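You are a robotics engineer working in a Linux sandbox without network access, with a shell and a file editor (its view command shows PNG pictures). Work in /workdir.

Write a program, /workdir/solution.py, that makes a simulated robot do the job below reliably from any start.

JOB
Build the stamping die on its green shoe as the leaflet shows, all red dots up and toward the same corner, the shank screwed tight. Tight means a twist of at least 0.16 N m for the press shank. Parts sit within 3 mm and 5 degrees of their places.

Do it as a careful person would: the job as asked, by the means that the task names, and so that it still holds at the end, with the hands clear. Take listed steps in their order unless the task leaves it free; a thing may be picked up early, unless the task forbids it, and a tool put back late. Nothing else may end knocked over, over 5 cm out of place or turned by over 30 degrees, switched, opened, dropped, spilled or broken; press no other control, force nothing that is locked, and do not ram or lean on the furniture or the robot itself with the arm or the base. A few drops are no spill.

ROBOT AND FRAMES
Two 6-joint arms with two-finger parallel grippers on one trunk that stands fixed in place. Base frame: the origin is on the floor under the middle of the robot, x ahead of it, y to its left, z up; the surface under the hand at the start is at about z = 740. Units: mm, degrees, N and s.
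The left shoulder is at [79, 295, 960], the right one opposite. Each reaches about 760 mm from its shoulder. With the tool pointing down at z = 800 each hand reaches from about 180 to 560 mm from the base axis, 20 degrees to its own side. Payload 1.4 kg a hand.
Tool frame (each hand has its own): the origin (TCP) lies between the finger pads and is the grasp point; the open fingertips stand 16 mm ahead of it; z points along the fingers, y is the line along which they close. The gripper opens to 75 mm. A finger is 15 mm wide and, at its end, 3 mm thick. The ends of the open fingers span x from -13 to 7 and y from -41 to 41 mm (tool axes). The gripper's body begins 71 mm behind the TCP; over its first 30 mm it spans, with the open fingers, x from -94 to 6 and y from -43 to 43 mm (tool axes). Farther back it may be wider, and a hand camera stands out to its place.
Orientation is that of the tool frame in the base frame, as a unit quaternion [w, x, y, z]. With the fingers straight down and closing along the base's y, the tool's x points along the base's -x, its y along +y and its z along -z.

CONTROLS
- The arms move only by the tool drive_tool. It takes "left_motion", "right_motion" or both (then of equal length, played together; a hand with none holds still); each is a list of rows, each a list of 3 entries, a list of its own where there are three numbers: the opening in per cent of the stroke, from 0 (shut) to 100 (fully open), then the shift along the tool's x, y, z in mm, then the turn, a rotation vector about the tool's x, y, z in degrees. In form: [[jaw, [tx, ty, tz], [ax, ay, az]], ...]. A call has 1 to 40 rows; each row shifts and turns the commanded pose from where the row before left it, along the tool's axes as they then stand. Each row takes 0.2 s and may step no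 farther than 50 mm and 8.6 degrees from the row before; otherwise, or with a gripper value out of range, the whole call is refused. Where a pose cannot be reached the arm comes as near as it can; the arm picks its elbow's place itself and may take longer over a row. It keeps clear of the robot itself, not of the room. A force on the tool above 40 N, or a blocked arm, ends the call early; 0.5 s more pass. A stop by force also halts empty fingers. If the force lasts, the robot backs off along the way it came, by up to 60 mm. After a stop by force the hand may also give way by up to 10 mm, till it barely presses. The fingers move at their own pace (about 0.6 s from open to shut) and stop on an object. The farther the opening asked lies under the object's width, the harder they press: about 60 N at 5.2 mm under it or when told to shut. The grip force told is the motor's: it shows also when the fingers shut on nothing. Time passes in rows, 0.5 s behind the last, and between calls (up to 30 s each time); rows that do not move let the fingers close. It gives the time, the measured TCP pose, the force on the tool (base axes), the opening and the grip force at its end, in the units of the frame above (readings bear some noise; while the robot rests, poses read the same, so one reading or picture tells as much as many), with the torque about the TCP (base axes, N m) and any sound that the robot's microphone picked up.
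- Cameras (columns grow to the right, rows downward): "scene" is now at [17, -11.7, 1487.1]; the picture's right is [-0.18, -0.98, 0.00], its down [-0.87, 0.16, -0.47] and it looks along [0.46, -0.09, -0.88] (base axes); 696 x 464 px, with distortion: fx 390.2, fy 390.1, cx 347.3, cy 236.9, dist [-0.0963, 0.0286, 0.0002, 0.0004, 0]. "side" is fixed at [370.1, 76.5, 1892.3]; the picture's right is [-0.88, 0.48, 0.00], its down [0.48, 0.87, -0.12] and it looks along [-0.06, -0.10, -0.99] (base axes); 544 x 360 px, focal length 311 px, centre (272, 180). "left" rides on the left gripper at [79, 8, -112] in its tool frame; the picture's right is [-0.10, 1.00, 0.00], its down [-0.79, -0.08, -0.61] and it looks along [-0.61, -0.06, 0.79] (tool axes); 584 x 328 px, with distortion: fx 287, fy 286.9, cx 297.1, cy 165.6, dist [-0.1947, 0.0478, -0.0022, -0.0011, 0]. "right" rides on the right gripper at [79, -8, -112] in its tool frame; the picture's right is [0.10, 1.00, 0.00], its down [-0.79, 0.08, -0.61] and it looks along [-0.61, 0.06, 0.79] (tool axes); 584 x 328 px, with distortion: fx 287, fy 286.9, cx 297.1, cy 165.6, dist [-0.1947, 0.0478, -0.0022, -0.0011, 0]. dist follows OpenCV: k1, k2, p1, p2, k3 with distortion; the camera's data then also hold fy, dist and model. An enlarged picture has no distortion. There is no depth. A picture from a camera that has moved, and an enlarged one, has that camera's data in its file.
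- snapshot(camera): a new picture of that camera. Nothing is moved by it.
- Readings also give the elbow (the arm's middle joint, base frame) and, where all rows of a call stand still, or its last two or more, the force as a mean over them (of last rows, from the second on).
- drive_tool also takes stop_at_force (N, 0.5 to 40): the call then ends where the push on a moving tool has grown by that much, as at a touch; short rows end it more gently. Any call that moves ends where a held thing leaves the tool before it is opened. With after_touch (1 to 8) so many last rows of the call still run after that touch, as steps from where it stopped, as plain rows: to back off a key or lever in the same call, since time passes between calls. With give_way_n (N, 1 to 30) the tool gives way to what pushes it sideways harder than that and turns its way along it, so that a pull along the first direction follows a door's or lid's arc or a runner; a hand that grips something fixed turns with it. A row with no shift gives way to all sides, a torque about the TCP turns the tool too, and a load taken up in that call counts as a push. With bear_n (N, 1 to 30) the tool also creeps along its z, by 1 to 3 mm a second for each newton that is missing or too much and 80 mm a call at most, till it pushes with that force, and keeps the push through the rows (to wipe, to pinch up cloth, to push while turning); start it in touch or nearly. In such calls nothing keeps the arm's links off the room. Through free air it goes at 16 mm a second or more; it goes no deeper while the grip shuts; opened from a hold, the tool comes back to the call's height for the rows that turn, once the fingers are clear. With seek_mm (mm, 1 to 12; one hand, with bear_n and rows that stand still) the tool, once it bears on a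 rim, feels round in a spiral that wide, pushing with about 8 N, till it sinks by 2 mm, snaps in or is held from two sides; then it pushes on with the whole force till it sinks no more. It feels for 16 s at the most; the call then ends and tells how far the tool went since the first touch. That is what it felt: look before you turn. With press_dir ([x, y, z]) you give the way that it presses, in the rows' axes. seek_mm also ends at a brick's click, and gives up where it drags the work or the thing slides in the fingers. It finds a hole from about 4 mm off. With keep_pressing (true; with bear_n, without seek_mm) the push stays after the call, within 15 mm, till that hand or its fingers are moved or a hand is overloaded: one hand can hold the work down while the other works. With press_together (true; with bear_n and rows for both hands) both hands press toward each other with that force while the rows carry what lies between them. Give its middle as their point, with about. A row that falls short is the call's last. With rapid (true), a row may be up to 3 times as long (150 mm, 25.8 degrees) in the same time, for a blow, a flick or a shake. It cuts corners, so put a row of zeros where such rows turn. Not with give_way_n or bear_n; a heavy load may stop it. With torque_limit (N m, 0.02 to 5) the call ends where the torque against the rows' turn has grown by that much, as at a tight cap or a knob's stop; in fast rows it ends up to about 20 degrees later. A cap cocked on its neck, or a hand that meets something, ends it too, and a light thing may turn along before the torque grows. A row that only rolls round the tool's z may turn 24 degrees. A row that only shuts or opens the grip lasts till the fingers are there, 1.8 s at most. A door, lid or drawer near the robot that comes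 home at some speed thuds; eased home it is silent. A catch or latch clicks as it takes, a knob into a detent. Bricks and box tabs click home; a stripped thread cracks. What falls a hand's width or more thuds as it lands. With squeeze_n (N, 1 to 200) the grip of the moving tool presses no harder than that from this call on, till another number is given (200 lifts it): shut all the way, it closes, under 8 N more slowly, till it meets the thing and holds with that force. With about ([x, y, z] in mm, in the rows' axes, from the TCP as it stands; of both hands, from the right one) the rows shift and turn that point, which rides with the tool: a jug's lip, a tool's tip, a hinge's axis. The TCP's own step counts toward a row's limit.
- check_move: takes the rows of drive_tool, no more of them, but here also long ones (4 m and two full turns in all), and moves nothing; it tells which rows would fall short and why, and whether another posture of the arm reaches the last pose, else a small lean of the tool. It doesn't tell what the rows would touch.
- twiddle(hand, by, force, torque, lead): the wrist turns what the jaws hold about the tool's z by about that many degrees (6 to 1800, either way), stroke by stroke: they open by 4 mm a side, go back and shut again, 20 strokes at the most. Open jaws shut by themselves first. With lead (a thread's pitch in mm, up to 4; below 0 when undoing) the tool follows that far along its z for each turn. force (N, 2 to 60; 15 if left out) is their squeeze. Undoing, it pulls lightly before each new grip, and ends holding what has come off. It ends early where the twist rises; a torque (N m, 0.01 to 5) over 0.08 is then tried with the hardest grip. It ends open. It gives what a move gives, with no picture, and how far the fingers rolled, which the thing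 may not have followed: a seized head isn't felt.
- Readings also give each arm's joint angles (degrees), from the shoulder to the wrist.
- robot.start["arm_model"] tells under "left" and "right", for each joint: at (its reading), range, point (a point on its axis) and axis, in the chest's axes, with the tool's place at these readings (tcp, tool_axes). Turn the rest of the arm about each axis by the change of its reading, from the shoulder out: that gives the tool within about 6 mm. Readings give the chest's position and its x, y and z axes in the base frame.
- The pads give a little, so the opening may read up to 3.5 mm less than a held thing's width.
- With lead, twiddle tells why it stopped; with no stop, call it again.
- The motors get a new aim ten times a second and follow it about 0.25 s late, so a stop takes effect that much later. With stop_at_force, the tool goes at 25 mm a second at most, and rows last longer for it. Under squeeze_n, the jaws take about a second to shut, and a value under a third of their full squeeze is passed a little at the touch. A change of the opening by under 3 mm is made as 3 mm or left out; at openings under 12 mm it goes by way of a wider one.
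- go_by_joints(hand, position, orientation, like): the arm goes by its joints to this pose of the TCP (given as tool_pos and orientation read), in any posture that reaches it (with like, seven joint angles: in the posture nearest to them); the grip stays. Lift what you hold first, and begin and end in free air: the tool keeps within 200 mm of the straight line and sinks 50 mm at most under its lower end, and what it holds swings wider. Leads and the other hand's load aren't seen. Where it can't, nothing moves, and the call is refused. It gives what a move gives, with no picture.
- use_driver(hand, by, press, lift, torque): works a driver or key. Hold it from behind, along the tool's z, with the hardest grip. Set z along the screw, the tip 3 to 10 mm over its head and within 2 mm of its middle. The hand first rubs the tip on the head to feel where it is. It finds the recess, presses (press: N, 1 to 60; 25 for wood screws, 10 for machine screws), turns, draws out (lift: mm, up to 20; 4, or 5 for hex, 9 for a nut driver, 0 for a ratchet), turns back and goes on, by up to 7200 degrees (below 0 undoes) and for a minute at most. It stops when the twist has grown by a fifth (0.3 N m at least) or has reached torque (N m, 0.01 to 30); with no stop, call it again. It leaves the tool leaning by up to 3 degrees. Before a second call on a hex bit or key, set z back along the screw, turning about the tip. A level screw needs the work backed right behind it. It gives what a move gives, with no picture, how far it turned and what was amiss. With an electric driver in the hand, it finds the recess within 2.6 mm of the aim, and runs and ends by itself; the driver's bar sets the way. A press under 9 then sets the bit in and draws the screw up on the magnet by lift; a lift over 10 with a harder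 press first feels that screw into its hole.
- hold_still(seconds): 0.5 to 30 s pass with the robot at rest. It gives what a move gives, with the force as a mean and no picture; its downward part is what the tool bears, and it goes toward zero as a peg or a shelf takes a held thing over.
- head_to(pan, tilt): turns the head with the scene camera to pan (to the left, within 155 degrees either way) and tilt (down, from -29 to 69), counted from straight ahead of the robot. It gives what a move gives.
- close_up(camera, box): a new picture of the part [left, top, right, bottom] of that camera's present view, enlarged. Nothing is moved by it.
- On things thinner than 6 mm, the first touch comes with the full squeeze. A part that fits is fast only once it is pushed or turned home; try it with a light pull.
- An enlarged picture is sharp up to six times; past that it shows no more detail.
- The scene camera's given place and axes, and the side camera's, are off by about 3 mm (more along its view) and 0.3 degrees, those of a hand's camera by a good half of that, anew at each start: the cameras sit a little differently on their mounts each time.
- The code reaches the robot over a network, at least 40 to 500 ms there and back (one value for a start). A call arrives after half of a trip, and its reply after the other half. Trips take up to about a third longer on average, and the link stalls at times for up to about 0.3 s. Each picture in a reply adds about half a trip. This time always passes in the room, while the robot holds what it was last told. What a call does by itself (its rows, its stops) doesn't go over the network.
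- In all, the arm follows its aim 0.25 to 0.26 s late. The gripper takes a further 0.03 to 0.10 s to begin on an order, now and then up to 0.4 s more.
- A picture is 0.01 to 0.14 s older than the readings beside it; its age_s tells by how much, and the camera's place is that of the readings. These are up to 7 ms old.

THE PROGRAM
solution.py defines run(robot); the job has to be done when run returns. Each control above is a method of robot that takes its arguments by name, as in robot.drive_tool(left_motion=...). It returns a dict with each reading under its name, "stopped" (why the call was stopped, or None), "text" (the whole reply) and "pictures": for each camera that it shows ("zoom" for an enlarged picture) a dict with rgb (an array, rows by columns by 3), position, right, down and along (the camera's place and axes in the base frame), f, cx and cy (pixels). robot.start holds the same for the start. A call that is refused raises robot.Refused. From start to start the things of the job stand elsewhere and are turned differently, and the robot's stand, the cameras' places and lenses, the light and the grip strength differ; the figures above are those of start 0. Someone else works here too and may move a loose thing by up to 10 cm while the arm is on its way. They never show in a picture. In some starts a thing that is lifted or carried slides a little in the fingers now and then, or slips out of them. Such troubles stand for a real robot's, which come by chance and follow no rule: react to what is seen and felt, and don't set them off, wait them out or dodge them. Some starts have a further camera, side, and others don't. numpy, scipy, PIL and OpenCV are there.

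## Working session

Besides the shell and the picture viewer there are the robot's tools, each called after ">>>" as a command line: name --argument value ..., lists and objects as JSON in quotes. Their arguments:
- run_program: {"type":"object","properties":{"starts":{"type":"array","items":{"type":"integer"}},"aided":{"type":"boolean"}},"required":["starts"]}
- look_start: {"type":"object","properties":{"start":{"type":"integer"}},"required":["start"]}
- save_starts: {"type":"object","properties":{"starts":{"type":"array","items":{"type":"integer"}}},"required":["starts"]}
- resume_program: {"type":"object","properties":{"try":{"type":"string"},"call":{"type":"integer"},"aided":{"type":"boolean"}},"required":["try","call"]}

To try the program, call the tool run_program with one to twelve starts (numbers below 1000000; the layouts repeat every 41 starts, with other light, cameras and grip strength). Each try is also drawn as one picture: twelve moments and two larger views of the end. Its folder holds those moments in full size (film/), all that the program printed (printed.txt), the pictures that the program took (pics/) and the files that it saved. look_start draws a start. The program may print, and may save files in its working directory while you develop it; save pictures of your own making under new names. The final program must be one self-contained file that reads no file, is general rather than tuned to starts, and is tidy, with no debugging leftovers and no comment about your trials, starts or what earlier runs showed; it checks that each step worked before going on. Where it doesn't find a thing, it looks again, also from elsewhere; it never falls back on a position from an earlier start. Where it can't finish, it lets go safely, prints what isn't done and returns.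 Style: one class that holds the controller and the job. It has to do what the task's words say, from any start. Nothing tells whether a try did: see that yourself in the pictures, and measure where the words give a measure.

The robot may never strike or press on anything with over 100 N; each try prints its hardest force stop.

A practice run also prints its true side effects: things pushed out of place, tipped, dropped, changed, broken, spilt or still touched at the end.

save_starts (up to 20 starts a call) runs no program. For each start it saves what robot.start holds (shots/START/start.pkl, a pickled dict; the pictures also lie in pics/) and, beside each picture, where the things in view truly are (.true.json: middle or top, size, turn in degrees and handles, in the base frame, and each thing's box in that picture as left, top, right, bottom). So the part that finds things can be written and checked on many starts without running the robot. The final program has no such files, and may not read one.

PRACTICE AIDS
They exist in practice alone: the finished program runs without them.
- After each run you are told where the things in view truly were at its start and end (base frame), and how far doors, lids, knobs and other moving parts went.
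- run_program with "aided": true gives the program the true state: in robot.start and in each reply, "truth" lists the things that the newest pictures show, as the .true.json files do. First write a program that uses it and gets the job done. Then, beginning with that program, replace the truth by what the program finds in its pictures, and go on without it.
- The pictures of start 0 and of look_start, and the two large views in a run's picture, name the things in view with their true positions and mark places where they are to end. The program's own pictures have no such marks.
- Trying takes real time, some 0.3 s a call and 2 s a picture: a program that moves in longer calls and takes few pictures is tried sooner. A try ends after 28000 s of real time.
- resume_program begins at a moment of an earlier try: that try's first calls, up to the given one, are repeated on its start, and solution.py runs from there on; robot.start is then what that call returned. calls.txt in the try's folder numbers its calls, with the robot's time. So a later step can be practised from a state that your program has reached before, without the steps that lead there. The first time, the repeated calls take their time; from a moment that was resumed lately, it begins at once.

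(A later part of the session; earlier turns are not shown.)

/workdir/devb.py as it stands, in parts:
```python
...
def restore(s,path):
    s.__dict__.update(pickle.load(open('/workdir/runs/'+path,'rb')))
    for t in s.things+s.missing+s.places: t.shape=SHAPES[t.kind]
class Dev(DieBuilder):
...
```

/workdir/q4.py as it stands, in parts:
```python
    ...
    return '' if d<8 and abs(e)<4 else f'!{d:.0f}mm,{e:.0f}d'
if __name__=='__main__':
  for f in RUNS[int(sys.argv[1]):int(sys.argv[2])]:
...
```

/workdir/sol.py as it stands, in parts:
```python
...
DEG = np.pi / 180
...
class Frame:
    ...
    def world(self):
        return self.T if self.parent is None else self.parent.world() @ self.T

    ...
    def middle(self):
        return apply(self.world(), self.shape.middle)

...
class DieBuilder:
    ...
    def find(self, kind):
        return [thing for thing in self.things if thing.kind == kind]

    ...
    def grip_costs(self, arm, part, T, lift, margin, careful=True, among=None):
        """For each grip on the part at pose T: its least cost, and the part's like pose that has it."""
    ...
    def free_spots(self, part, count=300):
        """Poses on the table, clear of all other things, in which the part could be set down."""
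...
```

>>> run_program --starts '[54,42,43,45,52,53,55,57]'

```text
start 54: the program ran to its end; ended at 480 s after 322 calls; force stops 0; side effects: none; picture: runs/026_start54/film.png
truly, at the start (base frame, mm): die shoe middle [451.0, -103.0, 756.0], turned -122.0 degrees; die insert middle [206.0, -158.0, 750.0], turned -64.0 degrees; guide pillar middle [469.0, -249.0, 802.0], turned -96.0 degrees; strip guide middle [324.0, -203.0, 747.0], turned 62.0 degrees; die spring middle [290.0, -109.0, 756.0], turned -108.0 degrees; guide pillar middle [464.0, -299.0, 802.0], turned -96.0 degrees; strip guide middle [347.0, 46.0, 747.0], turned -92.0 degrees; die spring middle [180.0, -254.0, 756.0], turned -78.0 degrees; stripper plate middle [229.0, 289.0, 744.0], turned -125.0 degrees; punch plate middle [222.0, 68.0, 746.0], turned 69.0 degrees; round punch middle [460.0, -349.0, 775.0], turned -96.0 degrees; square punch middle [642.0, -316.0, 769.0], turned 42.0 degrees; top plate middle [446.0, 143.0, 749.0], turned -88.0 degrees; press shank middle [533.0, -497.0, 753.0], turned -74.0 degrees; tool block middle [462.0, -324.0, 755.0], turned -96.0 degrees; shank rest middle [330.0, -390.0, 745.0], turned -90.0 degrees
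truly, at the end (base frame, mm): die shoe middle [451.0, -103.0, 756.0], turned -122.0 degrees; die insert middle [451.0, -103.0, 764.0], turned -122.0 degrees; guide pillar middle [420.0, -152.0, 802.0], turned -77.0 degrees; strip guide middle [476.0, -118.0, 771.0], turned 58.0 degrees; die spring middle [483.0, -55.0, 802.0], turned 9.0 degrees; guide pillar middle [483.0, -54.0, 802.0], turned -55.0 degrees; strip guide middle [427.0, -87.0, 771.0], turned -122.0 degrees; die spring middle [180.0, -254.0, 756.0], turned -78.0 degrees; stripper plate middle [452.0, -103.0, 782.0], turned -122.0 degrees; punch plate middle [222.0, 68.0, 746.0], turned 69.0 degrees; round punch middle [460.0, -349.0, 775.0], turned -96.0 degrees; square punch middle [642.0, -316.0, 769.0], turned 42.0 degrees; top plate middle [446.0, 143.0, 749.0], turned -88.0 degrees; press shank middle [533.0, -497.0, 753.0], turned -74.0 degrees; shank rest middle [330.0, -390.0, 745.0], turned -90.0 degrees
Setback: the spring can't be reached.
Setback: the spring can't be reached.
Setback: the spring can't be reached.
Setback: the spring can't be reached.
Setback: the spring can't be reached.
Setback: the spring can't be reached.
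Setback: the spring can't be reached.
Setback: the spring can't be reached.
Setback: the spring can't be reached.
Setback: the spring can't be reached.
Not done: set in the spring, set in the punch plate, set in the round punch, set in the square punch, set in the top plate, screw the shank tight, square up the stack.

start 42: the program ran to its end; ended at 537 s after 455 calls; force stops 0; side effects: none; picture: runs/026_start42/film.png
truly, at the start (base frame, mm): die shoe middle [535.0, -143.0, 756.0], turned 57.0 degrees; die insert middle [394.0, -161.0, 750.0], turned -121.0 degrees; guide pillar middle [510.0, -347.0, 802.0], turned -82.0 degrees; strip guide middle [470.0, 69.0, 747.0], turned 121.0 degrees; die spring middle [642.0, -388.0, 756.0], turned 25.0 degrees; guide pillar middle [517.0, -397.0, 802.0], turned -82.0 degrees; strip guide middle [311.0, -261.0, 747.0], turned -179.0 degrees; die spring middle [756.0, -361.0, 756.0], turned 132.0 degrees; stripper plate middle [385.0, 16.0, 744.0], turned -92.0 degrees; punch plate middle [494.0, 261.0, 746.0], turned 120.0 degrees; round punch middle [524.0, -446.0, 775.0], turned -82.0 degrees; square punch middle [338.0, -319.0, 769.0], turned 8.0 degrees; top plate middle [573.0, 52.0, 749.0], turned 69.0 degrees; press shank middle [611.0, -327.0, 753.0], turned -119.0 degrees; shank rest middle [430.0, -440.0, 745.0], turned -90.0 degrees; tool block middle [520.0, -421.0, 755.0], turned -82.0 degrees
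truly, at the end (base frame, mm): die shoe middle [535.0, -143.0, 756.0], turned 57.0 degrees; die insert middle [535.0, -143.0, 764.0], turned 57.0 degrees; guide pillar middle [568.0, -94.0, 802.0], turned -135.0 degrees; strip guide middle [511.0, -127.0, 771.0], turned 57.0 degrees; die spring middle [505.0, -191.0, 802.0], turned 141.0 degrees; guide pillar middle [505.0, -191.0, 802.0], turned 90.0 degrees; strip guide middle [559.0, -158.0, 771.0], turned -123.0 degrees; die spring middle [568.0, -94.0, 802.0], turned -141.0 degrees; stripper plate middle [536.0, -142.0, 782.0], turned 57.0 degrees; punch plate middle [537.0, -142.0, 824.0], turned 57.0 degrees; round punch middle [528.0, -156.0, 811.0], turned 162.0 degrees; square punch middle [543.0, -132.0, 810.0], turned 57.0 degrees; top plate middle [573.0, 52.0, 749.0], turned 69.0 degrees; press shank middle [611.0, -327.0, 753.0], turned -119.0 degrees; shank rest middle [430.0, -440.0, 745.0], turned -90.0 degrees
Setback: the top plate can't be reached.
Setback: the top plate can't be reached.
Setback: the top plate can't be reached.
Setback: the top plate can't be reached.
Setback: the top plate can't be reached.
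Setback: the top plate can't be reached.
Setback: the top plate can't be reached.
Setback: the top plate can't be reached.
Setback: the top plate can't be reached.
Setback: the top plate can't be reached.
Not done: set in the top plate, screw the shank tight, square up the stack.

start 43: the program ran to its end; ended at 204 s after 227 calls; force stops 0; side effects: none; picture: runs/026_start43/film.png
truly, at the start (base frame, mm): die shoe middle [283.0, -262.0, 756.0], turned -3.0 degrees; die insert middle [455.0, 19.0, 750.0], turned 57.0 degrees; guide pillar middle [406.0, -393.0, 802.0], turned -88.0 degrees; strip guide middle [456.0, -170.0, 747.0], turned -47.0 degrees; die spring middle [420.0, -252.0, 756.0], turned 98.0 degrees; guide pillar middle [408.0, -443.0, 802.0], turned -88.0 degrees; strip guide middle [489.0, -255.0, 747.0], turned -153.0 degrees; die spring middle [273.0, -590.0, 756.0], turned 138.0 degrees; stripper plate middle [226.0, 124.0, 744.0], turned -86.0 degrees; punch plate middle [348.0, 217.0, 746.0], turned -79.0 degrees; round punch middle [410.0, -493.0, 775.0], turned -88.0 degrees; square punch middle [541.0, -627.0, 769.0], turned -87.0 degrees; top plate middle [305.0, -91.0, 749.0], turned 29.0 degrees; press shank middle [578.0, -454.0, 753.0], turned 38.0 degrees; shank rest middle [330.0, -540.0, 745.0], turned -90.0 degrees; tool block middle [409.0, -468.0, 755.0], turned -88.0 degrees
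truly, at the end (base frame, mm): die shoe middle [283.0, -262.0, 756.0], turned -3.0 degrees; die insert middle [283.0, -262.0, 764.0], turned -3.0 degrees; guide pillar middle [341.0, -265.0, 802.0], turned -3.0 degrees; strip guide middle [282.0, -290.0, 771.0], turned 177.0 degrees; die spring middle [420.0, -252.0, 756.0], turned 98.0 degrees; guide pillar middle [225.0, -258.0, 802.0], turned -3.0 degrees; strip guide middle [284.0, -233.0, 771.0], turned -3.0 degrees; die spring middle [273.0, -590.0, 756.0], turned 138.0 degrees; stripper plate middle [226.0, 124.0, 744.0], turned -86.0 degrees; punch plate middle [348.0, 217.0, 746.0], turned -79.0 degrees; round punch middle [410.0, -493.0, 775.0], turned -88.0 degrees; square punch middle [541.0, -627.0, 769.0], turned -87.0 degrees; top plate middle [305.0, -91.0, 749.0], turned 29.0 degrees; press shank middle [578.0, -454.0, 753.0], turned 38.0 degrees; shank rest middle [330.0, -540.0, 745.0], turned -90.0 degrees; tool block middle [409.0, -468.0, 755.0], turned -88.0 degrees
Setback: the stripper can't be reached.
Setback: the stripper can't be reached.
Setback: the stripper can't be reached.
Setback: the stripper can't be reached.
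Setback: the stripper can't be reached.
Setback: the stripper can't be reached.
Setback: the stripper can't be reached.
Setback: the stripper can't be reached.
Setback: the stripper can't be reached.
Setback: the stripper can't be reached.
Not done: set in the stripper, set in the spring, set in the spring, set in the punch plate, set in the round punch, set in the square punch, set in the top plate, screw the shank tight, square up the stack.

start 45: the program ran to its end; ended at 594 s after 507 calls; force stops 0; side effects: none; picture: runs/026_start45/film.png
truly, at the start (base frame, mm): die shoe middle [450.0, -304.0, 756.0], turned -95.0 degrees; die insert middle [326.0, -367.0, 750.0], turned 129.0 degrees; guide pillar middle [501.0, -508.0, 802.0], turned -90.0 degrees; strip guide middle [550.0, -178.0, 747.0], turned -155.0 degrees; die spring middle [569.0, -262.0, 756.0], turned 105.0 degrees; guide pillar middle [501.0, -558.0, 802.0], turned -90.0 degrees; strip guide middle [443.0, -90.0, 747.0], turned -177.0 degrees; die spring middle [399.0, -456.0, 756.0], turned 79.0 degrees; stripper plate middle [337.0, 37.0, 744.0], turned 5.0 degrees; punch plate middle [320.0, -191.0, 746.0], turned 74.0 degrees; round punch middle [501.0, -608.0, 775.0], turned -90.0 degrees; square punch middle [707.0, -575.0, 769.0], turned -5.0 degrees; top plate middle [577.0, -32.0, 749.0], turned -127.0 degrees; press shank middle [564.0, -390.0, 753.0], turned -115.0 degrees; shank rest middle [430.0, -590.0, 745.0], turned -90.0 degrees; tool block middle [501.0, -583.0, 755.0], turned -90.0 degrees
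truly, at the end (base frame, mm): die shoe middle [450.0, -304.0, 756.0], turned -95.0 degrees; die insert middle [450.0, -305.0, 764.0], turned -95.0 degrees; guide pillar middle [456.0, -246.0, 802.0], turned 39.0 degrees; strip guide middle [479.0, -307.0, 771.0], turned 85.0 degrees; die spring middle [446.0, -362.0, 802.0], turned 91.0 degrees; guide pillar middle [445.0, -362.0, 802.0], turned -20.0 degrees; strip guide middle [421.0, -301.0, 771.0], turned 85.0 degrees; die spring middle [455.0, -247.0, 802.0], turned 149.0 degrees; stripper plate middle [451.0, -304.0, 782.0], turned -95.0 degrees; punch plate middle [450.0, -303.0, 824.0], turned -95.0 degrees; square punch middle [449.0, -315.0, 810.0], turned 85.0 degrees; top plate middle [450.0, -304.0, 839.0], turned -95.0 degrees; press shank middle [564.0, -390.0, 753.0], turned -115.0 degrees; shank rest middle [430.0, -590.0, 745.0], turned -90.0 degrees
Setback: the stripper slipped out of the fingers.
Setback: the square punch can't be reached.
Setback: out of reach.
Setback: the shank can't be reached.
Setback: the shank can't be reached.
Setback: the shank can't be reached.
Setback: the shank can't be reached.
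Setback: the shank can't be reached.
Setback: the shank can't be reached.
Setback: the shank can't be reached.
Setback: the shank can't be reached.
Setback: the shank can't be reached.
Setback: the shank can't be reached.
Not done: screw the shank tight, square up the stack.

start 52: the program ran to its end; ended at 549 s after 474 calls; force stops 0; side effects: none; picture: runs/026_start52/film.png
truly, at the start (base frame, mm): die shoe middle [467.0, -161.0, 756.0], turned -176.0 degrees; die insert middle [481.0, -26.0, 750.0], turned -100.0 degrees; guide pillar middle [555.0, -460.0, 802.0], turned -85.0 degrees; strip guide middle [605.0, -98.0, 747.0], turned 128.0 degrees; die spring middle [553.0, -289.0, 756.0], turned -102.0 degrees; guide pillar middle [560.0, -509.0, 802.0], turned -85.0 degrees; strip guide middle [467.0, -363.0, 747.0], turned -39.0 degrees; die spring middle [420.0, -289.0, 756.0], turned -64.0 degrees; stripper plate middle [387.0, 159.0, 744.0], turned -125.0 degrees; punch plate middle [502.0, 117.0, 746.0], turned -89.0 degrees; round punch middle [564.0, -559.0, 775.0], turned -85.0 degrees; square punch middle [474.0, -465.0, 769.0], turned -75.0 degrees; top plate middle [610.0, 56.0, 749.0], turned 70.0 degrees; press shank middle [667.0, -538.0, 753.0], turned -83.0 degrees; shank rest middle [480.0, -540.0, 745.0], turned -90.0 degrees; tool block middle [562.0, -534.0, 755.0], turned -85.0 degrees
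truly, at the end (base frame, mm): die shoe middle [468.0, -161.0, 756.0], turned -176.0 degrees; die insert middle [468.0, -161.0, 764.0], turned -176.0 degrees; guide pillar middle [525.0, -157.0, 802.0], turned 108.0 degrees; strip guide middle [470.0, -190.0, 771.0], turned -176.0 degrees; die spring middle [526.0, -156.0, 802.0], turned -85.0 degrees; guide pillar middle [410.0, -165.0, 802.0], turned 173.0 degrees; strip guide middle [465.0, -132.0, 771.0], turned 4.0 degrees; die spring middle [411.0, -164.0, 802.0], turned -48.0 degrees; stripper plate middle [468.0, -160.0, 782.0], turned -176.0 degrees; punch plate middle [468.0, -161.0, 824.0], turned -176.0 degrees; round punch middle [484.0, -159.0, 810.0], turned -12.0 degrees; square punch middle [456.0, -161.0, 810.0], turned 4.0 degrees; top plate middle [610.0, 56.0, 749.0], turned 70.0 degrees; press shank middle [667.0, -538.0, 753.0], turned -83.0 degrees
Setback: the guide isn't where it was.
Setback: the square punch slipped out of the fingers.
Setback: the top plate can't be reached.
Setback: the top plate can't be reached.
Setback: the top plate can't be reached.
Setback: the top plate can't be reached.
Setback: the top plate can't be reached.
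Setback: the top plate can't be reached.
Setback: the top plate can't be reached.
Setback: the top plate can't be reached.
Setback: the top plate can't be reached.
Setback: the top plate can't be reached.
Not done: set in the top plate, screw the shank tight, square up the stack.

start 53: the program ran to its end; ended at 721 s after 557 calls; force stops 0; side effects: none; picture: runs/026_start53/film.png
truly, at the start (base frame, mm): die shoe middle [404.0, -183.0, 756.0], turned -123.0 degrees; die insert middle [378.0, -21.0, 750.0], turned -32.0 degrees; guide pillar middle [538.0, -304.0, 802.0], turned -88.0 degrees; strip guide middle [544.0, -214.0, 747.0], turned 24.0 degrees; die spring middle [665.0, -389.0, 756.0], turned 72.0 degrees; guide pillar middle [540.0, -354.0, 802.0], turned -88.0 degrees; strip guide middle [468.0, -18.0, 747.0], turned -23.0 degrees; die spring middle [311.0, -470.0, 756.0], turned 102.0 degrees; stripper plate middle [373.0, 232.0, 744.0], turned 52.0 degrees; punch plate middle [530.0, 166.0, 746.0], turned -92.0 degrees; round punch middle [541.0, -404.0, 775.0], turned -88.0 degrees; square punch middle [428.0, -343.0, 769.0], turned -144.0 degrees; top plate middle [581.0, -81.0, 749.0], turned 115.0 degrees; press shank middle [607.0, -547.0, 753.0], turned -31.0 degrees; shank rest middle [430.0, -490.0, 745.0], turned -90.0 degrees; tool block middle [540.0, -379.0, 755.0], turned -88.0 degrees
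truly, at the end (base frame, mm): die shoe middle [404.0, -183.0, 756.0], turned -123.0 degrees; die insert middle [404.0, -183.0, 764.0], turned -123.0 degrees; guide pillar middle [437.0, -135.0, 802.0], turned 87.0 degrees; strip guide middle [380.0, -167.0, 771.0], turned -123.0 degrees; die spring middle [373.0, -231.0, 802.0], turned 54.0 degrees; guide pillar middle [372.0, -231.0, 802.0], turned 40.0 degrees; strip guide middle [429.0, -198.0, 771.0], turned -123.0 degrees; die spring middle [437.0, -135.0, 802.0], turned -123.0 degrees; stripper plate middle [404.0, -183.0, 782.0], turned -124.0 degrees; punch plate middle [404.0, -183.0, 824.0], turned -124.0 degrees; round punch middle [412.0, -170.0, 810.0], turned 161.0 degrees; square punch middle [398.0, -194.0, 810.0], turned -124.0 degrees; top plate middle [405.0, -183.0, 839.0], turned 56.0 degrees; press shank middle [607.0, -547.0, 753.0], turned -31.0 degrees; shank rest middle [430.0, -490.0, 745.0], turned -90.0 degrees
Setback: the pillar doesn't go down.
Setback: the shank can't be reached.
Setback: the shank can't be reached.
Setback: the shank can't be reached.
Setback: the shank can't be reached.
Setback: the shank can't be reached.
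Setback: the shank can't be reached.
Setback: the shank can't be reached.
Setback: the shank can't be reached.
Setback: the shank can't be reached.
Setback: the shank can't be reached.
Not done: screw the shank tight, square up the stack.

start 55: the program ran to its end; ended at 576 s after 349 calls; force stops 0; side effects: none; picture: runs/026_start55/film.png
truly, at the start (base frame, mm): die shoe middle [264.0, -346.0, 756.0], turned -12.0 degrees; die insert middle [334.0, -187.0, 750.0], turned -162.0 degrees; guide pillar middle [430.0, -414.0, 802.0], turned -93.0 degrees; strip guide middle [461.0, -176.0, 747.0], turned -15.0 degrees; die spring middle [549.0, -496.0, 756.0], turned -13.0 degrees; guide pillar middle [428.0, -464.0, 802.0], turned -93.0 degrees; strip guide middle [214.0, -15.0, 747.0], turned -168.0 degrees; die spring middle [288.0, -572.0, 756.0], turned 43.0 degrees; stripper plate middle [297.0, -75.0, 744.0], turned 0.0 degrees; punch plate middle [225.0, 161.0, 746.0], turned -110.0 degrees; round punch middle [425.0, -514.0, 775.0], turned -93.0 degrees; square punch middle [624.0, -547.0, 769.0], turned -161.0 degrees; top plate middle [597.0, 137.0, 749.0], turned -49.0 degrees; press shank middle [199.0, -497.0, 753.0], turned 130.0 degrees; shank rest middle [330.0, -490.0, 745.0], turned -90.0 degrees; tool block middle [427.0, -489.0, 755.0], turned -93.0 degrees
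truly, at the end (base frame, mm): die shoe middle [264.0, -346.0, 756.0], turned -12.0 degrees; die insert middle [264.0, -346.0, 764.0], turned -12.0 degrees; guide pillar middle [207.0, -334.0, 802.0], turned 18.0 degrees; strip guide middle [258.0, -374.0, 771.0], turned -12.0 degrees; die spring middle [549.0, -496.0, 756.0], turned -13.0 degrees; guide pillar middle [321.0, -358.0, 802.0], turned 33.0 degrees; strip guide middle [270.0, -318.0, 771.0], turned 168.0 degrees; die spring middle [288.0, -572.0, 756.0], turned 43.0 degrees; stripper plate middle [299.0, -92.0, 744.0], turned 81.0 degrees; punch plate middle [225.0, 161.0, 746.0], turned -110.0 degrees; round punch middle [425.0, -514.0, 775.0], turned -93.0 degrees; square punch middle [624.0, -547.0, 769.0], turned -161.0 degrees; top plate middle [597.0, 137.0, 749.0], turned -49.0 degrees; press shank middle [199.0, -497.0, 753.0], turned 130.0 degrees; shank rest middle [330.0, -490.0, 745.0], turned -90.0 degrees; tool block middle [426.0, -489.0, 755.0], turned -93.0 degrees
Setback: the insert slipped out of the fingers.
Setback: the stripper slipped out of the fingers.
Not done: set in the stripper, set in the spring, set in the spring, set in the punch plate, set in the round punch, set in the square punch, set in the top plate, screw the shank tight, square up the stack.

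start 57: the program ran to its end; ended at 750 s after 493 calls; force stops 0; side effects: none; picture: runs/026_start57/film.png
truly, at the start (base frame, mm): die shoe middle [537.0, -174.0, 756.0], turned -87.0 degrees; die insert middle [374.0, -107.0, 750.0], turned -175.0 degrees; guide pillar middle [495.0, -331.0, 802.0], turned -89.0 degrees; strip guide middle [495.0, 0.0, 747.0], turned -132.0 degrees; die spring middle [389.0, -299.0, 756.0], turned 21.0 degrees; guide pillar middle [496.0, -381.0, 802.0], turned -89.0 degrees; strip guide middle [297.0, -76.0, 747.0], turned -118.0 degrees; die spring middle [596.0, -345.0, 756.0], turned 104.0 degrees; stripper plate middle [340.0, 56.0, 744.0], turned -103.0 degrees; punch plate middle [386.0, 233.0, 746.0], turned 55.0 degrees; round punch middle [497.0, -431.0, 775.0], turned -89.0 degrees; square punch middle [453.0, -334.0, 769.0], turned -172.0 degrees; top plate middle [533.0, 182.0, 749.0], turned -101.0 degrees; press shank middle [679.0, -327.0, 753.0], turned 15.0 degrees; shank rest middle [430.0, -440.0, 745.0], turned -90.0 degrees; tool block middle [497.0, -406.0, 755.0], turned -89.0 degrees
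truly, at the end (base frame, mm): die shoe middle [537.0, -174.0, 756.0], turned -87.0 degrees; die insert middle [537.0, -175.0, 764.0], turned -87.0 degrees; guide pillar middle [540.0, -231.0, 802.0], turned -87.0 degrees; strip guide middle [566.0, -173.0, 771.0], turned -87.0 degrees; die spring middle [534.0, -115.0, 802.0], turned -95.0 degrees; guide pillar middle [534.0, -116.0, 802.0], turned -53.0 degrees; strip guide middle [508.0, -176.0, 771.0], turned 93.0 degrees; die spring middle [541.0, -231.0, 802.0], turned 120.0 degrees; stripper plate middle [537.0, -173.0, 782.0], turned -87.0 degrees; punch plate middle [537.0, -173.0, 824.0], turned -87.0 degrees; round punch middle [537.0, -157.0, 810.0], turned 3.0 degrees; square punch middle [538.0, -185.0, 810.0], turned 93.0 degrees; top plate middle [537.0, -173.0, 839.0], turned 93.0 degrees; press shank middle [679.0, -327.0, 753.0], turned 15.0 degrees; shank rest middle [430.0, -440.0, 745.0], turned -90.0 degrees
Setback: the shank can't be reached.
Setback: the shank can't be reached.
Setback: the shank can't be reached.
Setback: the shank can't be reached.
Setback: the shank can't be reached.
Setback: the shank can't be reached.
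Setback: the shank can't be reached.
Setback: the shank can't be reached.
Setback: the shank can't be reached.
Setback: the shank can't be reached.
Not done: screw the shank tight, square up the stack.
```

```bash
cd /workdir; for s in 54 42 43 45 52 53 55 57; do echo "=== $s"; python lg.py runs/026_start$s | awk '/can.t be reached/{c++} c<2' | cut -c1-330; done
```

```text
=== 54

2.5 #3 recover
44.6 #21 insert inf ((2.4), 'left', ([ 262.2, -166.9, 740. ]))
91.8 #45 insert 0.8 (2.9,1d,z12) (0.5,0d,z12) W (0.3,2d,z-0) (0.1,1d,z-0)
140.2 #70 guide 0.6 (0.7,0d,z14) (0.3,0d,z0) (0.4,2d,z-1)
170.1 #91 guide 0.7 (0.9,1d,z13) (0.2,1d,z-0) (0.4,1d,z-1)
200.3 #112 pillar 0.2 (2.3,0d,z23) (1.0,0d,z20)  hold 53 pillar 0.73 [-4.66 -0.45 1.50 | 0.30 -1.45 0.01] (3.8,1d,z-0) (0.5,1d,z0)
239.3 #137 pillar 0.2 (1.3,0d,z20) (0.4,0d,z20)  hold 63 pillar 0.85 [-3.65 0.47 0.43 | -0.19 -1.39 0.00] (4.0,1d,z-1) (0.3,1d,z-2)
271.7 #160 stripper inf ((2.9), 'left', ([343.3, 110.4, 740. ]))
309.3 #180 stripper 1.2 (0.4,1d,z84) (0.7,1d,z1) (0.5,0d,z0)
355.8 #207 spring 0.3 (1.8,0d,z77) (1.6,0d,z75) (1.2,0d,z75) (1.3,0d,z77) (0.5,1d,z-1) (1.0,1d,z-0)
402.1 #239 spring inf
 402.1 SETBACK the spring can't be reached
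402.1 #239 recover
415.1 #250 spring inf
=== 42

1.5 #3 recover
9.7 #14 insert inf ((1.3), 'right', ([ 391.3, -154.2, 740. ]))
50.4 #35 insert 1.0 (1.7,0d,z11) (1.1,0d,z13) (0.3,0d,z14) W (1.0,1d,z-0) (0.3,1d,z-0)
84.8 #61 guide 1.1  hold 27 guide 0.82 [-0.51 -0.16 0.82 | 0.18 -3.64 -0.02] (2.7,1d,z16) (2.3,0d,z10) (1.8,0d,z16) (1.7,0d,z11) W (2.2,1d,z-0) (0.4,1d,z-1)
122.1 #89 guide 1.1  hold 40 guide 0.74 [1.90 0.29 -2.65 | -0.44 3.16 -0.01] (1.3,1d,z11) (2.1,1d,z14) (0.6,0d,z13) (0.4,0d,z-0) (0.3,2d,z-1)
151.5 #118 pillar 0.2 (1.5,0d,z21) (0.9,0d,z21) (0.1,0d,z1) (0.2,0d,z1)
187.8 #145 pillar 0.8 (3.4,1d,z23) (2.4,1d,z18) (1.2,1d,z20) (2.6,0d,z25) (0.6,0d,z0) (0.3,1d,z2)
218.7 #172 stripper inf ((3.0), 'right', ([408.3, 7.0, 740. ]))
244.2 #196 stripper 2.0 (2.0,1d,z86) (0.5,0d,z83) (0.3,0d,z1) (0.2,0d,z1)
278.4 #219 spring 1.4 (0.6,0d,z75) (0.9,1d,z-0) (0.7,1d,z-1)
309.9 #242 spring 5.7 ((7.1), 'right', ([ 548.9, -267.7, 740. ])) (0.4,0d,z75) W (1.6,0d,z0) (0.1,1d,z0)
351.9 #269 punch plate inf ((3.0), 'left', ([404.6, 74.8, 740. ]))
391.8 #297 punch plate 2.5 W (0.2,0d,z44) (1.9,1d,z0) (0.8,0d,z0)
428.4 #321 round punch 1.3 (1.0,1d,z54) (1.0,1d,z6) (1.1,1d,z5) W (0.7,0d,z-0) (0.3,1d,z0)
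475.5 #348 square punch 1.6 (2.0,1d,z53) (0.8,0d,z51) (1.0,2d,z0) (0.4,1d,z0)
506.2 #373 top plate inf
 506.2 SETBACK the top plate can't be reached
506.2 #373 recover
513.0 #383 top plate inf
=== 43

1.5 #3 recover
10.2 #14 insert 0.7 (1.6,0d,z12) (0.4,1d,z12) (0.3,1d,z-1) (0.7,0d,z-0)
56.9 #47 guide 0.7 (1.2,1d,z13) (0.9,1d,z12) (0.4,2d,z0) (0.4,1d,z-1)
84.6 #70 guide 0.5 (0.6,0d,z13) (0.6,2d,z0) (0.3,0d,z-1)
112.3 #93 pillar 0.2 (1.8,0d,z22) (1.5,0d,z21) (0.8,0d,z21) (0.2,1d,z1) (0.4,0d,z2)
146.1 #118 pillar 0.2 (1.0,0d,z20) (1.7,0d,z20) (1.1,0d,z20) (0.7,0d,z20) (1.8,1d,z0) (0.5,0d,z0)
176.5 #145 stripper inf
 176.5 SETBACK the stripper can't be reached
176.5 #145 recover
181.9 #155 stripper inf
=== 45

1.7 #3 recover
10.5 #14 insert 0.7 (1.1,1d,z13) (1.0,0d,z13) (0.2,0d,z0) (0.4,0d,z0)
58.4 #41 guide 0.6 (0.8,1d,z13) (0.3,0d,z-0) (0.4,2d,z-1)
85.5 #66 guide 1.0 (2.6,1d,z15) (0.8,0d,z12) (0.1,1d,z7) (0.5,0d,z6) W (1.7,0d,z-2) (0.5,1d,z-1)
127.4 #98 pillar 0.5 (2.0,1d,z21) (0.9,0d,z19) W (0.2,1d,z1) (0.3,0d,z0)
165.6 #126 pillar 0.7 (0.0,1d,z21) (0.3,0d,z0) (0.4,1d,z0)
201.1 #152 stripper 1.2
 218.4 SETBACK the stripper slipped out of the fingers
218.4 #164 recover
224.4 #175 stripper 3.1 ((2.2), 'right', ([363.2, -6.2 , 740. ])) (0.2,0d,z83) (0.7,0d,z1) (0.5,1d,z0)
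258.1 #196 spring 0.3 (0.3,1d,z75) (0.5,1d,z1) (0.6,3d,z2)
288.4 #217 spring 0.5 (0.3,0d,z75) (0.8,1d,z1) (0.1,1d,z-1)
321.2 #238 punch plate 0.6 W (0.6,1d,z43) (0.6,1d,z1) (0.5,0d,z0)
357.2 #260 round punch 2.1  hold 109 round punch 0.83 [-7.38 0.34 -4.67 | -0.45 -8.39 -0.22] (1.1,2d,z51) (1.3,1d,z52) (1.7,1d,z52) (0.8,0d,z51) W (1.7,1d,z49) (1.7,0d,z52) (0.2,0d,z52) W (3.6,1d,z49) (0.8,0d,z52) W (2.8,1d,z49) (2.1,0d,z52) (1.9,0d,z52) (0.2,0d,z50) W  hold 123 round punch 0.90 [9.83 -0.16 4.91 | 0.06 10.71 0.0
439.0 #321 square punch inf
 439.0 SETBACK the square punch can't be reached
439.0 #321 recover
443.9 #331 square punch inf ((8.4), 'right', ([ 432.3, -491.6 , 740. ]))
 455.5 SETBACK out of reach
455.5 #337 recover
460.8 #347 square punch inf ((10.1), 'right', ([ 431.5, -479.6, 740. ]))  hold 138 square punch 0.97 [-3.18 -0.51 0.10 | 0.11 -1.21 -0.63]
490.3 #370 square punch 0.7 (2.6,0d,z52) (1.7,1d,z52) (1.5,1d,z52) (1.6,1d,z50) W (1.0,1d,z1) (0.9,1d,z0)
529.5 #398 top plate 3.0 ((2.5), 'right', ([476.0, -48.2, 740. ])) (1.1,0d,z30) (1.1,0d,z32) (1.1,0d,z31) (0.2,0d,z31) (0.3,1d,z-0) (0.1,0d,z-0)
561.6 #425 shank inf
=== 52

1.6 #3 recover
10.1 #14 insert 1.1 (0.0,1d,z11) (0.8,0d,z-0) (0.4,0d,z-0)
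55.7 #45 guide 0.5 look 17 guide [0.18 0.18 0.  ]FAIL
  60.2 SETBACK the guide isn't where it was
60.2 #47 recover
66.2 #57 guide 0.6 (1.0,0d,z12) (1.4,0d,z12) (0.9,0d,z12) W (0.6,0d,z8) (0.7,1d,z-0) (0.1,0d,z-1)
107.1 #88 guide 1.6 (1.4,1d,z14) (1.1,0d,z12) (0.2,0d,z12) (0.9,0d,z0) (0.5,0d,z-0)
135.2 #115 pillar 0.3 (0.5,1d,z22) (1.7,0d,z1) (0.9,0d,z-1)
168.3 #140 pillar 0.8 (1.1,0d,z21) (1.6,0d,z20) (1.2,0d,z20) (0.4,0d,z21) (1.8,1d,z1) (0.6,1d,z2)
204.5 #171 stripper 2.7 (1.0,1d,z84) (1.9,0d,z82) (0.3,0d,z83) W (1.0,3d,z78) (0.6,5d,z76) (1.4,5d,z75) W  hold 81 stripper 0.86 [-0.38 -0.02 0.01 | 0.04 -3.26 0.08] (0.6,8d,z75) W (0.6,0d,z1) (0.4,0d,z1)
262.9 #206 spring 0.3 (0.6,1d,z75) (0.7,0d,z-0) (0.8,4d,z2)
292.0 #227 spring 0.3 (0.9,1d,z75) (1.0,1d,z-0) (1.2,0d,z2)
319.9 #248 punch plate 3.3 ((1.1), 'left', ([427.6, 71.0, 740. ]))
356.5 #270 punch plate 0.5 (1.3,1d,z43) (0.7,0d,z41) (0.7,1d,z1) (0.4,0d,z1)
396.7 #294 round punch 2.6 (0.7,1d,z53) (1.3,1d,z-1) (0.7,1d,z2)
429.5 #320 square punch 0.7
 442.8 SETBACK the square punch slipped out of the fingers
442.8 #330 recover
447.6 #341 square punch inf ((4.1), 'right', ([ 491.5, -269.4, 751.9]))  hold 140 square punch 0.85 [-0.51 0.17 0.23 | -0.04 3.53 -0.14]
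478.0 #363 square punch 3.8 ((4.0), 'right', ([ 490.1, -312.7 , 751.9]))  hold 146 square punch 0.87 [1.80 0.06 4.67 | -0.46 4.00 -0.11] (1.3,0d,z51) (3.0,2d,z51) (1.2,1d,z52) (0.5,0d,z52) (0.8,1d,z4) (2.2,1d,z1) (0.2,1d,z-2)
518.4 #392 top plate inf
 518.4 SETBACK the top plate can't be reached
518.4 #392 recover
523.9 #402 top plate inf
=== 53

1.5 #3 recover
10.0 #14 insert 0.7 (0.6,0d,z12) (0.5,1d,z0) (0.3,0d,z0)
54.0 #39 guide 0.6 (0.4,0d,z14) (0.7,1d,z1) (0.3,2d,z-1)
82.9 #64 guide 1.0  hold 32 guide 0.86 [-0.39 -0.19 0.56 | 0.16 -3.26 -0.03] (2.3,0d,z13) (1.2,1d,z11) (0.8,0d,z13) W (2.2,0d,z7) (2.3,0d,z7) W (1.5,0d,z7) W (1.0,0d,z7) W (1.9,0d,z-2) (0.4,1d,z-1)
148.7 #106 pillar 0.2 W  hold 48 pillar 0.69 [-14.06 0.56 4.55 | -0.02 -4.84 0.01] (13.5,5d,z17) (1.6,0d,z20) (0.9,0d,z21) (1.0,1d,z12) (2.4,1d,z13) W (4.1,1d,z13) W (3.8,1d,z13) W (2.2,1d,z13) W (1.0,0d,z13) W (1.6,0d,z13) W (0.2,1d,z13) W
 240.6 SETBACK the pillar doesn't go down
240.6 #149 recover (0.8,2d,z12)
254.7 #163 pillar 0.2  hold 65 pillar 0.83 [-7.69 0.42 -7.75 | -0.16 -2.18 -0.01] (9.0,1d,z19) (3.3,0d,z23) (0.8,0d,z21) (0.5,0d,z-0) (0.3,1d,z-1)
281.5 #188 pillar 0.2 (1.5,0d,z21) (1.2,0d,z20) (1.9,0d,z21) (0.6,0d,z20) W (0.4,1d,z1) (0.4,1d,z0)
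323.6 #218 stripper inf ((2.2), 'left', ([331.0, 85.2, 740. ]))
365.4 #240 stripper 1.3 W (0.2,1d,z82) (0.6,0d,z0) (0.8,0d,z1)
403.4 #264 spring 0.3 (1.7,0d,z73) (0.3,0d,z75) (1.0,0d,z-1) (0.6,1d,z-1)
435.4 #291 spring 2.0 (1.7,0d,z74) (0.7,0d,z74) (1.9,1d,z-0) (0.5,1d,z-0)
469.6 #319 punch plate inf ((1.1), 'left', ([395.9, 51.7, 740. ]))
503.5 #342 punch plate 0.5  hold 137 punch plate 0.86 [-0.35 -0.01 6.49 | 0.26 -0.93 0.16] (0.7,0d,z44) (1.1,0d,z1) (0.4,0d,z0)
539.3 #364 round punch 1.2 (0.8,0d,z52) W (3.8,2d,z48) (1.8,1d,z52) (0.9,0d,z52) (0.6,1d,z-0) (0.1,0d,z1)
589.2 #396 square punch 0.7 (1.1,0d,z53) (1.0,0d,z53) (1.3,1d,z51) (0.9,1d,z50) (1.4,1d,z1) (0.2,1d,z1)
618.7 #423 top plate inf ((3.4), 'left', ([498.8, -77.7, 740. ]))
652.8 #447 top plate 0.5 (1.7,0d,z32) (0.9,0d,z30) (0.8,1d,z-0) (0.5,0d,z0)
692.5 #475 shank inf
 692.5 SETBACK the shank can't be reached
692.5 #475 recover
699.3 #485 shank inf
=== 55

2.5 #3 recover
11.4 #14 insert 0.7
  52.2 SETBACK the insert slipped out of the fingers
52.2 #28 recover
59.1 #39 insert 0.9 (0.9,0d,z12) (0.5,1d,z-1) (0.8,1d,z-0)
101.8 #60 guide 0.8 (1.6,0d,z14) (0.4,0d,z12) (0.4,0d,z0) (0.3,0d,z-0)
134.4 #83 guide inf ((2.1), 'right', ([244.2, 25.0, 740. ]))
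162.9 #100 guide 0.5 (0.9,0d,z13) (0.6,1d,z-0) (0.3,0d,z-0)
200.7 #126 pillar 0.2 (0.4,1d,z22) (1.8,1d,z0) (0.3,0d,z1)
243.6 #152 pillar 0.2 (0.7,1d,z19) (0.7,0d,z0) (0.2,0d,z-0)
279.3 #173 stripper inf ((20.9), 'right', ([301.0, -73.8, 740. ]))
305.9 #190 stripper inf ((20.9), 'right', ([297.6, -77.4, 740. ]))
330.2 #207 stripper inf ((20.9), 'right', ([303.7, -68.5, 740. ]))
357.4 #224 stripper inf ((20.9), 'right', ([305.0, -74.0, 740. ]))
 375.6 SETBACK the stripper slipped out of the fingers
375.6 #234 recover
381.8 #245 stripper inf ((20.9), 'right', ([262.8, -87.2, 740. ]))
420.2 #262 stripper inf ((21.9), 'right', ([ 268.8, -104.0, 740. ]))
446.9 #279 stripper inf ((21.0), 'right', ([281.1, -95.4, 740. ]))
483.0 #296 stripper inf ((21.0), 'right', ([ 290.2, -100.7, 740. ]))
509.2 #313 stripper inf ((20.9), 'right', ([ 289.3, -101.3 , 740. ]))
541.5 #331 stripper inf ((20.9), 'right', ([299.4, -97.1, 740. ]))
568.4 #348 recover
 576.0 real 437.07

=== 57

2.5 #3 recover
11.1 #14 insert 0.8 (0.6,1d,z14) (0.3,0d,z-0) (0.6,1d,z-0)
63.4 #39 guide 0.7 (1.8,0d,z14) (2.7,0d,z15) (0.9,0d,z12) (0.2,0d,z0) (0.4,1d,z-1)
104.5 #66 guide 2.3 (1.1,1d,z13) (1.0,1d,z11) (0.3,0d,z-0) (0.3,1d,z-0)
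138.3 #89 pillar 0.3 (1.4,0d,z21) (1.2,0d,z22) (1.1,0d,z22) (0.5,0d,z21) (0.9,0d,z1) (0.7,0d,z-1)
185.8 #121 pillar 0.2  hold 56 pillar 0.82 [-5.43 0.57 -0.01 | -0.20 -2.38 -0.00]  hold 57 pillar 0.73 [4.57 -0.30 1.81 | 0.13 2.58 -0.00] (2.0,1d,z19) (1.0,0d,z22) W (2.0,0d,z17) (2.7,0d,z17) (1.4,0d,z18) (0.7,0d,z22) (0.4,0d,z-1) (0.3,1d,z-0)
240.2 #158 stripper 1.9 (0.7,0d,z82) (0.6,0d,z1) (0.4,1d,z1)
277.7 #179 spring 0.6 (1.0,0d,z76) (0.6,1d,z72) W (2.1,1d,z0) (0.5,1d,z-1)
330.5 #211 spring 0.7 (1.2,0d,z75) (1.3,1d,z72) (1.0,0d,z75) (1.4,1d,z2) (0.1,2d,z1)
372.8 #240 punch plate inf ((1.2), 'left', ([385.6 , 68.6, 740. ]))
419.9 #262 punch plate 0.6 (1.1,0d,z45) (0.5,0d,z42) (0.8,1d,z1) (1.0,0d,z1)
466.3 #290 round punch 1.7 (1.3,1d,z49) (1.0,0d,z51) W (1.4,1d,z-0) (0.2,1d,z1)
510.1 #314 square punch 1.2 (1.6,1d,z51) (1.1,1d,z51) (0.6,1d,z51) (1.9,1d,z53) (0.9,1d,z0) (0.5,1d,z0)
553.8 #345 top plate inf ((0.7), 'left', ([399.3, 78.6, 740. ]))
596.5 #370 top plate 0.4 (3.8,1d,z32) (2.6,0d,z32) (2.1,2d,z32) (2.8,1d,z29) W (2.4,1d,z25) (2.3,3d,z23) (1.8,3d,z24) W (1.0,5d,z23) W  hold 169 top plate 0.81 [-1.18 0.02 -0.13 | 0.08 -4.72 -0.01] (1.4,7d,z22) (1.4,1d,z1) (0.7,1d,z0)
684.6 #411 shank inf
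 684.6 SETBACK the shank can't be reached
684.6 #411 recover
691.1 #421 shank inf
```

```bash
cd /workdir && cat > pl.py <<'EE'
import sys,time
from devb import *
def load(run,n):
    b=Dev.__new__(Dev); restore(b,f'{run}/state{n}.pkl'); b.note=lambda *a:0
    return b
def diag(b,place):
    goal=place.world()
    for part in [p for p in b.find(place.kind) if not p.built_in]:
        print(part.kind,part.middle(),'z axis',part.world()[:3,2],'x',part.world()[:3,0])
        for arm in b.arms:
            a=b.grip_costs(arm,part,part.world(),50,5,False)[0]; c=b.grip_costs(arm,part,part.world(),50,5)[0]
            print(' ',arm.name,'grips',len(a),'reach',np.isfinite(a).sum(),round(a.min(),1),'clear',np.isfinite(c).sum(),round(c.min(),1), 'errs',(arm.errors[:6]/DEG).round(1),arm.errors[12:15].round())
        a=b.grip_costs(b.right,part,goal,place.depth+15,3,False)[0]; c=b.grip_costs(b.right,part,goal,place.depth+15,3)[0]
        print('  goal reach',np.isfinite(a).sum(),round(a.min(),1),'clear',np.isfinite(c).sum(),round(c.min(),1))
        t=time.time(); sp=b.free_spots(part); print('  spots',len(sp),time.time()-t)
if __name__=='__main__':
    for run,n in [('026_start54',239),('026_start42',373),('026_start43',145),('026_start45',321),('026_start45',425),('026_start52',392),('026_start53',475),('026_start55',173),('026_start57',411)]:
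        b=load(run,n); place=[p for p in b.places if not p.taken][0]
        if place.kind=='shank': place=b.stand
        print('==',run,n,place.kind); diag(b,place)
EE
OMP_NUM_THREADS=1 python pl.py; python -c "
from pl import *
b=load('026_start54',239); print(b.right.limits/DEG, b.right.base, b.left.base)"
```

```text
== 026_start54 239 spring
spring [ 183.08 -253.26  756.  ] z axis [ 0. -0.  1.] x [ 1.  0. -0.]
  right grips 222 reach 88 0.0 clear 0 inf errs [-0.8 -0.1  0.1  2.4  0.4 -1.6] [16.  2.  0.]
  left grips 222 reach 78 0.6 clear 0 inf errs [-0.2 -0.3 -1.2 -0.3  1.5  1.4] [-2. -3. -5.]
  goal reach 102 0.0 clear 97 0.0
  spots 300 0.34909892082214355
== 026_start42 373 top plate
top plate [575.3   51.12 749.03] z axis [ 0. -0.  1.] x [-0.35 -0.94 -0.  ]
  right grips 137 reach 23 1.3 clear 0 inf errs [-0.3  1.3  0.7  0.2  0.6 -1. ] [3. 4. 5.]
  left grips 137 reach 0 inf clear 0 inf errs [-0.2 -1.3 -0.6 -1.1  1.4  2.1] [-13.  -2.  -9.]
  goal reach 42 1.5 clear 15 1.5
  spots 300 0.8572177886962891
== 026_start43 145 stripper
stripper [225.86 122.54 744.  ] z axis [0. 0. 1.] x [ 0.07 -1.    0.  ]
  right grips 452 reach 82 0.0 clear 0 inf errs [-0.2  0.5  0.4 -1.   0.8  1.2] [-1. -3.  3.]
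  left grips 452 reach 173 0.0 clear 0 inf errs [0. 0. 0. 0. 0. 0.] [0. 0. 0.]
  goal reach 93 0.0 clear 0 inf
  spots 197 0.8816342353820801
== 026_start45 321 square punch
square punch [ 703.49 -578.64  769.49] z axis [0. 0. 1.] x [ 0.99 -0.1  -0.  ]
  right grips 444 reach 2 4.1 clear 0 inf errs [-0.6  1.2 -0.  -3.8  1.   3.3] [-17.  -2.   0.]
  left grips 444 reach 0 inf clear 0 inf errs [0. 0. 0. 0. 0. 0.] [0. 0. 0.]
  goal reach 142 0.0 clear 28 0.0
  spots 300 0.549039363861084
== 026_start45 425 shank
shank [ 561.07 -391.75  753.67] z axis [ 0.81 -0.59 -0.05] x [ 0.59  0.81 -0.  ]
  right grips 222 reach 24 0.2 clear 0 inf errs [-0.6  1.3 -0.2 -3.7  0.9  3.4] [-18.  -2.   1.]
  left grips 222 reach 0 inf clear 0 inf errs [0. 0. 0. 0. 0. 0.] [0. 0. 0.]
  goal reach 102 0.0 clear 93 0.0
  spots 300 0.3912692070007324
== 026_start52 392 top plate
top plate [608.99  62.33 749.11] z axis [-0. -0.  1.] x [-0.34 -0.94 -0.  ]
  right grips 137 reach 13 1.7 clear 0 inf errs [-0.1  0.8  0.8  2.2  1.1 -1.8] [11.  3.  1.]
  left grips 137 reach 0 inf clear 0 inf errs [ 0.   1.  -1.   0.9  0.8 -0.8] [-1.  4.  5.]
  goal reach 58 0.6 clear 22 0.6
  spots 300 0.7774288654327393
== 026_start53 475 shank
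shank [ 599.51 -539.85  753.72] z axis [ 0.12 -0.99 -0.05] x [ 0.99  0.12 -0.  ]
  right grips 222 reach 9 2.5 clear 0 inf errs [-0.2  1.  -0.3 -1.2  1.6  0.8] [-9. -1.  1.]
  left grips 222 reach 0 inf clear 0 inf errs [0.2 0.1 1.3 1.8 0.5 0.4] [6. 2. 0.]
  goal reach 102 0.0 clear 93 0.0
  spots 300 0.42163658142089844
== 026_start55 173 stripper
stripper [296.45 -78.49 744.51] z axis [-0.  0.  1.] x [1. 0. 0.]
  right grips 452 reach 159 0.0 clear 15 0.0 errs [ 0.7  0.3  0.1  3.3 -3.2 -0.7] [13.  0. -1.]
  left grips 452 reach 162 0.0 clear 12 0.0 errs [0. 0. 0. 0. 0. 0.] [0. 0. 0.]
  goal reach 96 0.0 clear 0 inf
  spots 300 0.9464924335479736
== 026_start57 411 shank
shank [ 679.13 -325.66  753.75] z axis [ 0.35 -0.93 -0.05] x [0.94 0.35 0.  ]
  right grips 222 reach 0 inf clear 0 inf errs [ 0.3  0.8  0.6  0.6 -2.1 -1.6] [6. 5. 2.]
  left grips 222 reach 0 inf clear 0 inf errs [-1.   0.8 -0.3  3.2  0.6  3.1] [15. -0.  2.]
  goal reach 102 0.0 clear 93 0.0
  spots 300 0.37134599685668945
[[-148.  173.]
 [ -88.  118.]
 [ -88.   85.]
 [ -88.   88.]
 [ -88.   88.]
 [-118.  118.]] [  60.2 -300.1  960. ] [ 60.2 299.9 960. ]
```

```bash
cd /workdir && grep -l check_move *.py; grep -rl "check_move" runs/*/calls.txt | head; for f in $(grep -rl "check_move" runs/*/calls.txt | head -3); do d=$(dirname $f); echo $d; head -c 1800 $d/printed.txt; done; cat t1.py | head -60
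```

```text
runs/003_start0/calls.txt
runs/009_start49/calls.txt
runs/009_start7/calls.txt
runs/010_start7/calls.txt
runs/013_start7/calls.txt
runs/014_start7/calls.txt
runs/003_start0
/workdir/runs/003_start0 True 2
s 0.0 [277.6, -437.8, 987.7] [0.001, 0.002, 1.0, -0.005] [-27.5, 4.8, 0.0, 97.9, 77.0, 90.4, -27.3] [0.0, 0.5, -0.8] [-0.02, 0.01, 0.0] 74.9 None ['scene', 'right', 'left', 'side'] 0.0
t: 0.8
left_tool_pos: [328.3, 219.4, 962.8]
left_orientation: [0.0, 0.002, 1.0, 0.001]
left_wrist_force: [0.2, -0.2, -0.2]
left_mean force: [-0.35, -0.08, -0.22]
left_wrist_torque: [-0.01, 0.03, -0.02]
left_finger_gap: 74.9
left_gripper_force: 0.0
left_joint angles: [14.6, 11.1, 0.0, 96.3, 72.6, 90.0, 14.3]
left_elbow: [129.0, 282.0, 1219.2]
right_tool_pos: [277.8, -437.7, 987.7]
right_orientation: [0.001, 0.002, 1.0, -0.005]
right_wrist_force: [0.6, -0.3, -0.1]
right_mean force: [-0.24, -0.38, 0.15]
right_wrist_torque: [-0.01, 0.0, -0.02]
right_finger_gap: 74.9
right_gripper_force: 0.0
right_joint angles: [-27.5, 4.8, 0.0, 97.9, 77.0, 90.5, -27.3]
right_elbow: [96.9, -318.9, 1223.1]
right joints allow a turn about the tool's z of: [150.0, -90.0]
chest position: [0.0, 0.3, 960.0]
chest axes: [[1.0, 0.0, 0.0], [0.0, 1.0, 0.0], [0.0, 0.0, 1.0]]
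head pan, tilt: [-10.5, 62.2]
0 0.8 [277.8, -437.7, 987.7] [0.001, 0.002, 1.0, -0.005] [-27.5, 4.8, 0.0, 97.9, 77.0, 90.5, -27.3] [0.6, -0.3, -0.1] [-0.01, 0.0, -0.02] 74.9 None [] 0.7
0 1.6 [277.8, -437.7, 987.7] [0.001, 0.002, 1.0, -0.005] [-27.5, 4.8, 0.0, 97.9, 77.0, 90.5, -27.3] [-0.1, -0.6, 0.2] [-0.02, -0.02, -0.03] 74.9 None [] 1.1
0 2.4 [277.8, -437.7, 987.7] [0.001, 0.002, 1.0, -0.005] [-27.5, 4.8, 0.0, 97.9, 77.0, 90.5, -27.3] [0.8, -0.1, 0.0] [-0.05, 0.0, 0.01] 74.9 None [] 1.5
mv 4.0 [376.4, -339.5, 888.6] [0.001, 0.001, 1.0, -0.002] [-6.2, 22.6, 0.0, 98.4, 58.9, 90.2, -6.1] [-1.0, 0.1, 0.4] [0.02, 0.05, 0.06] 74.9 None [] 2.2
0 4.7 [377.0, -338.9, 888.3] [0.001, 0.001, 1.0, -0.002] [-6.1, 22.7, 0.0, 98.4,runs/009_start49
runs/009_start7
from off import *
import json,glob,sys
class R: pass
def world(n):
    r=R(); r.start=pickle.load(open(f'shots/{n}/start.pkl','rb')); b=DieBuilder(r); seen={}
    for f in glob.glob(f'shots/{n}/pics/*.true.json'):
        for t in json.load(open(f))['things']: seen[(t['name'],tuple(t['centre']))]=t
    b.things=[Frame(true_pose(t),cov=ON_TABLE,kind=KIND[t['name']]) for t in seen.values() if t['name']!='leaflet']
    b.table=ConvexHull(np.vstack([t.corners()[:,:2] for t in b.things])).equations
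    return b
def tilt(p): return np.degrees(np.arccos(-(p.goal@p.grip)[2,2]))
if __name__=='__main__':
  for n in map(int,sys.argv[1:]):
    b=world(n); shoe=b.find('shoe')[0]; out=[]; t=time.time()
    for kind,aim,place,depth in STEPS[:-1]+[('shank','rest',(0,0,3),7)]:
        if not b.find(aim): out.append('none'); continue
        host=b.find(aim)[0]; goal=host.world()@pose(place); txt=''
        for it in range(3):
            P=[b.plan(b.right,p,p.T,goal,depth) for p in b.find(kind) if p.parent is not shoe]
            p=min(P,key=lambda p:p.cost)
            r=b.plan_relay(p.part,goal,depth) if p.cost>3 else None
            if r and r.cost+1.5<p.cost: txt+=f'{r.arm.name[0].upper()}{r.cost-0:.1f}>'; p.part.T=r.goal
            else: break
        out.append(txt+(f'{p.cost:.1f}/{tilt(p):.0f}'+('*' if kind=='guide' and p.width<20 else '') if p.cost<99 else '--'))
        p.part.T=p.part.seat=inv(shoe.T)@goal; p.part.parent=shoe
    print(f'{n:2d}',*out,f'{time.time()-t:.0f}s',flush=True)
```

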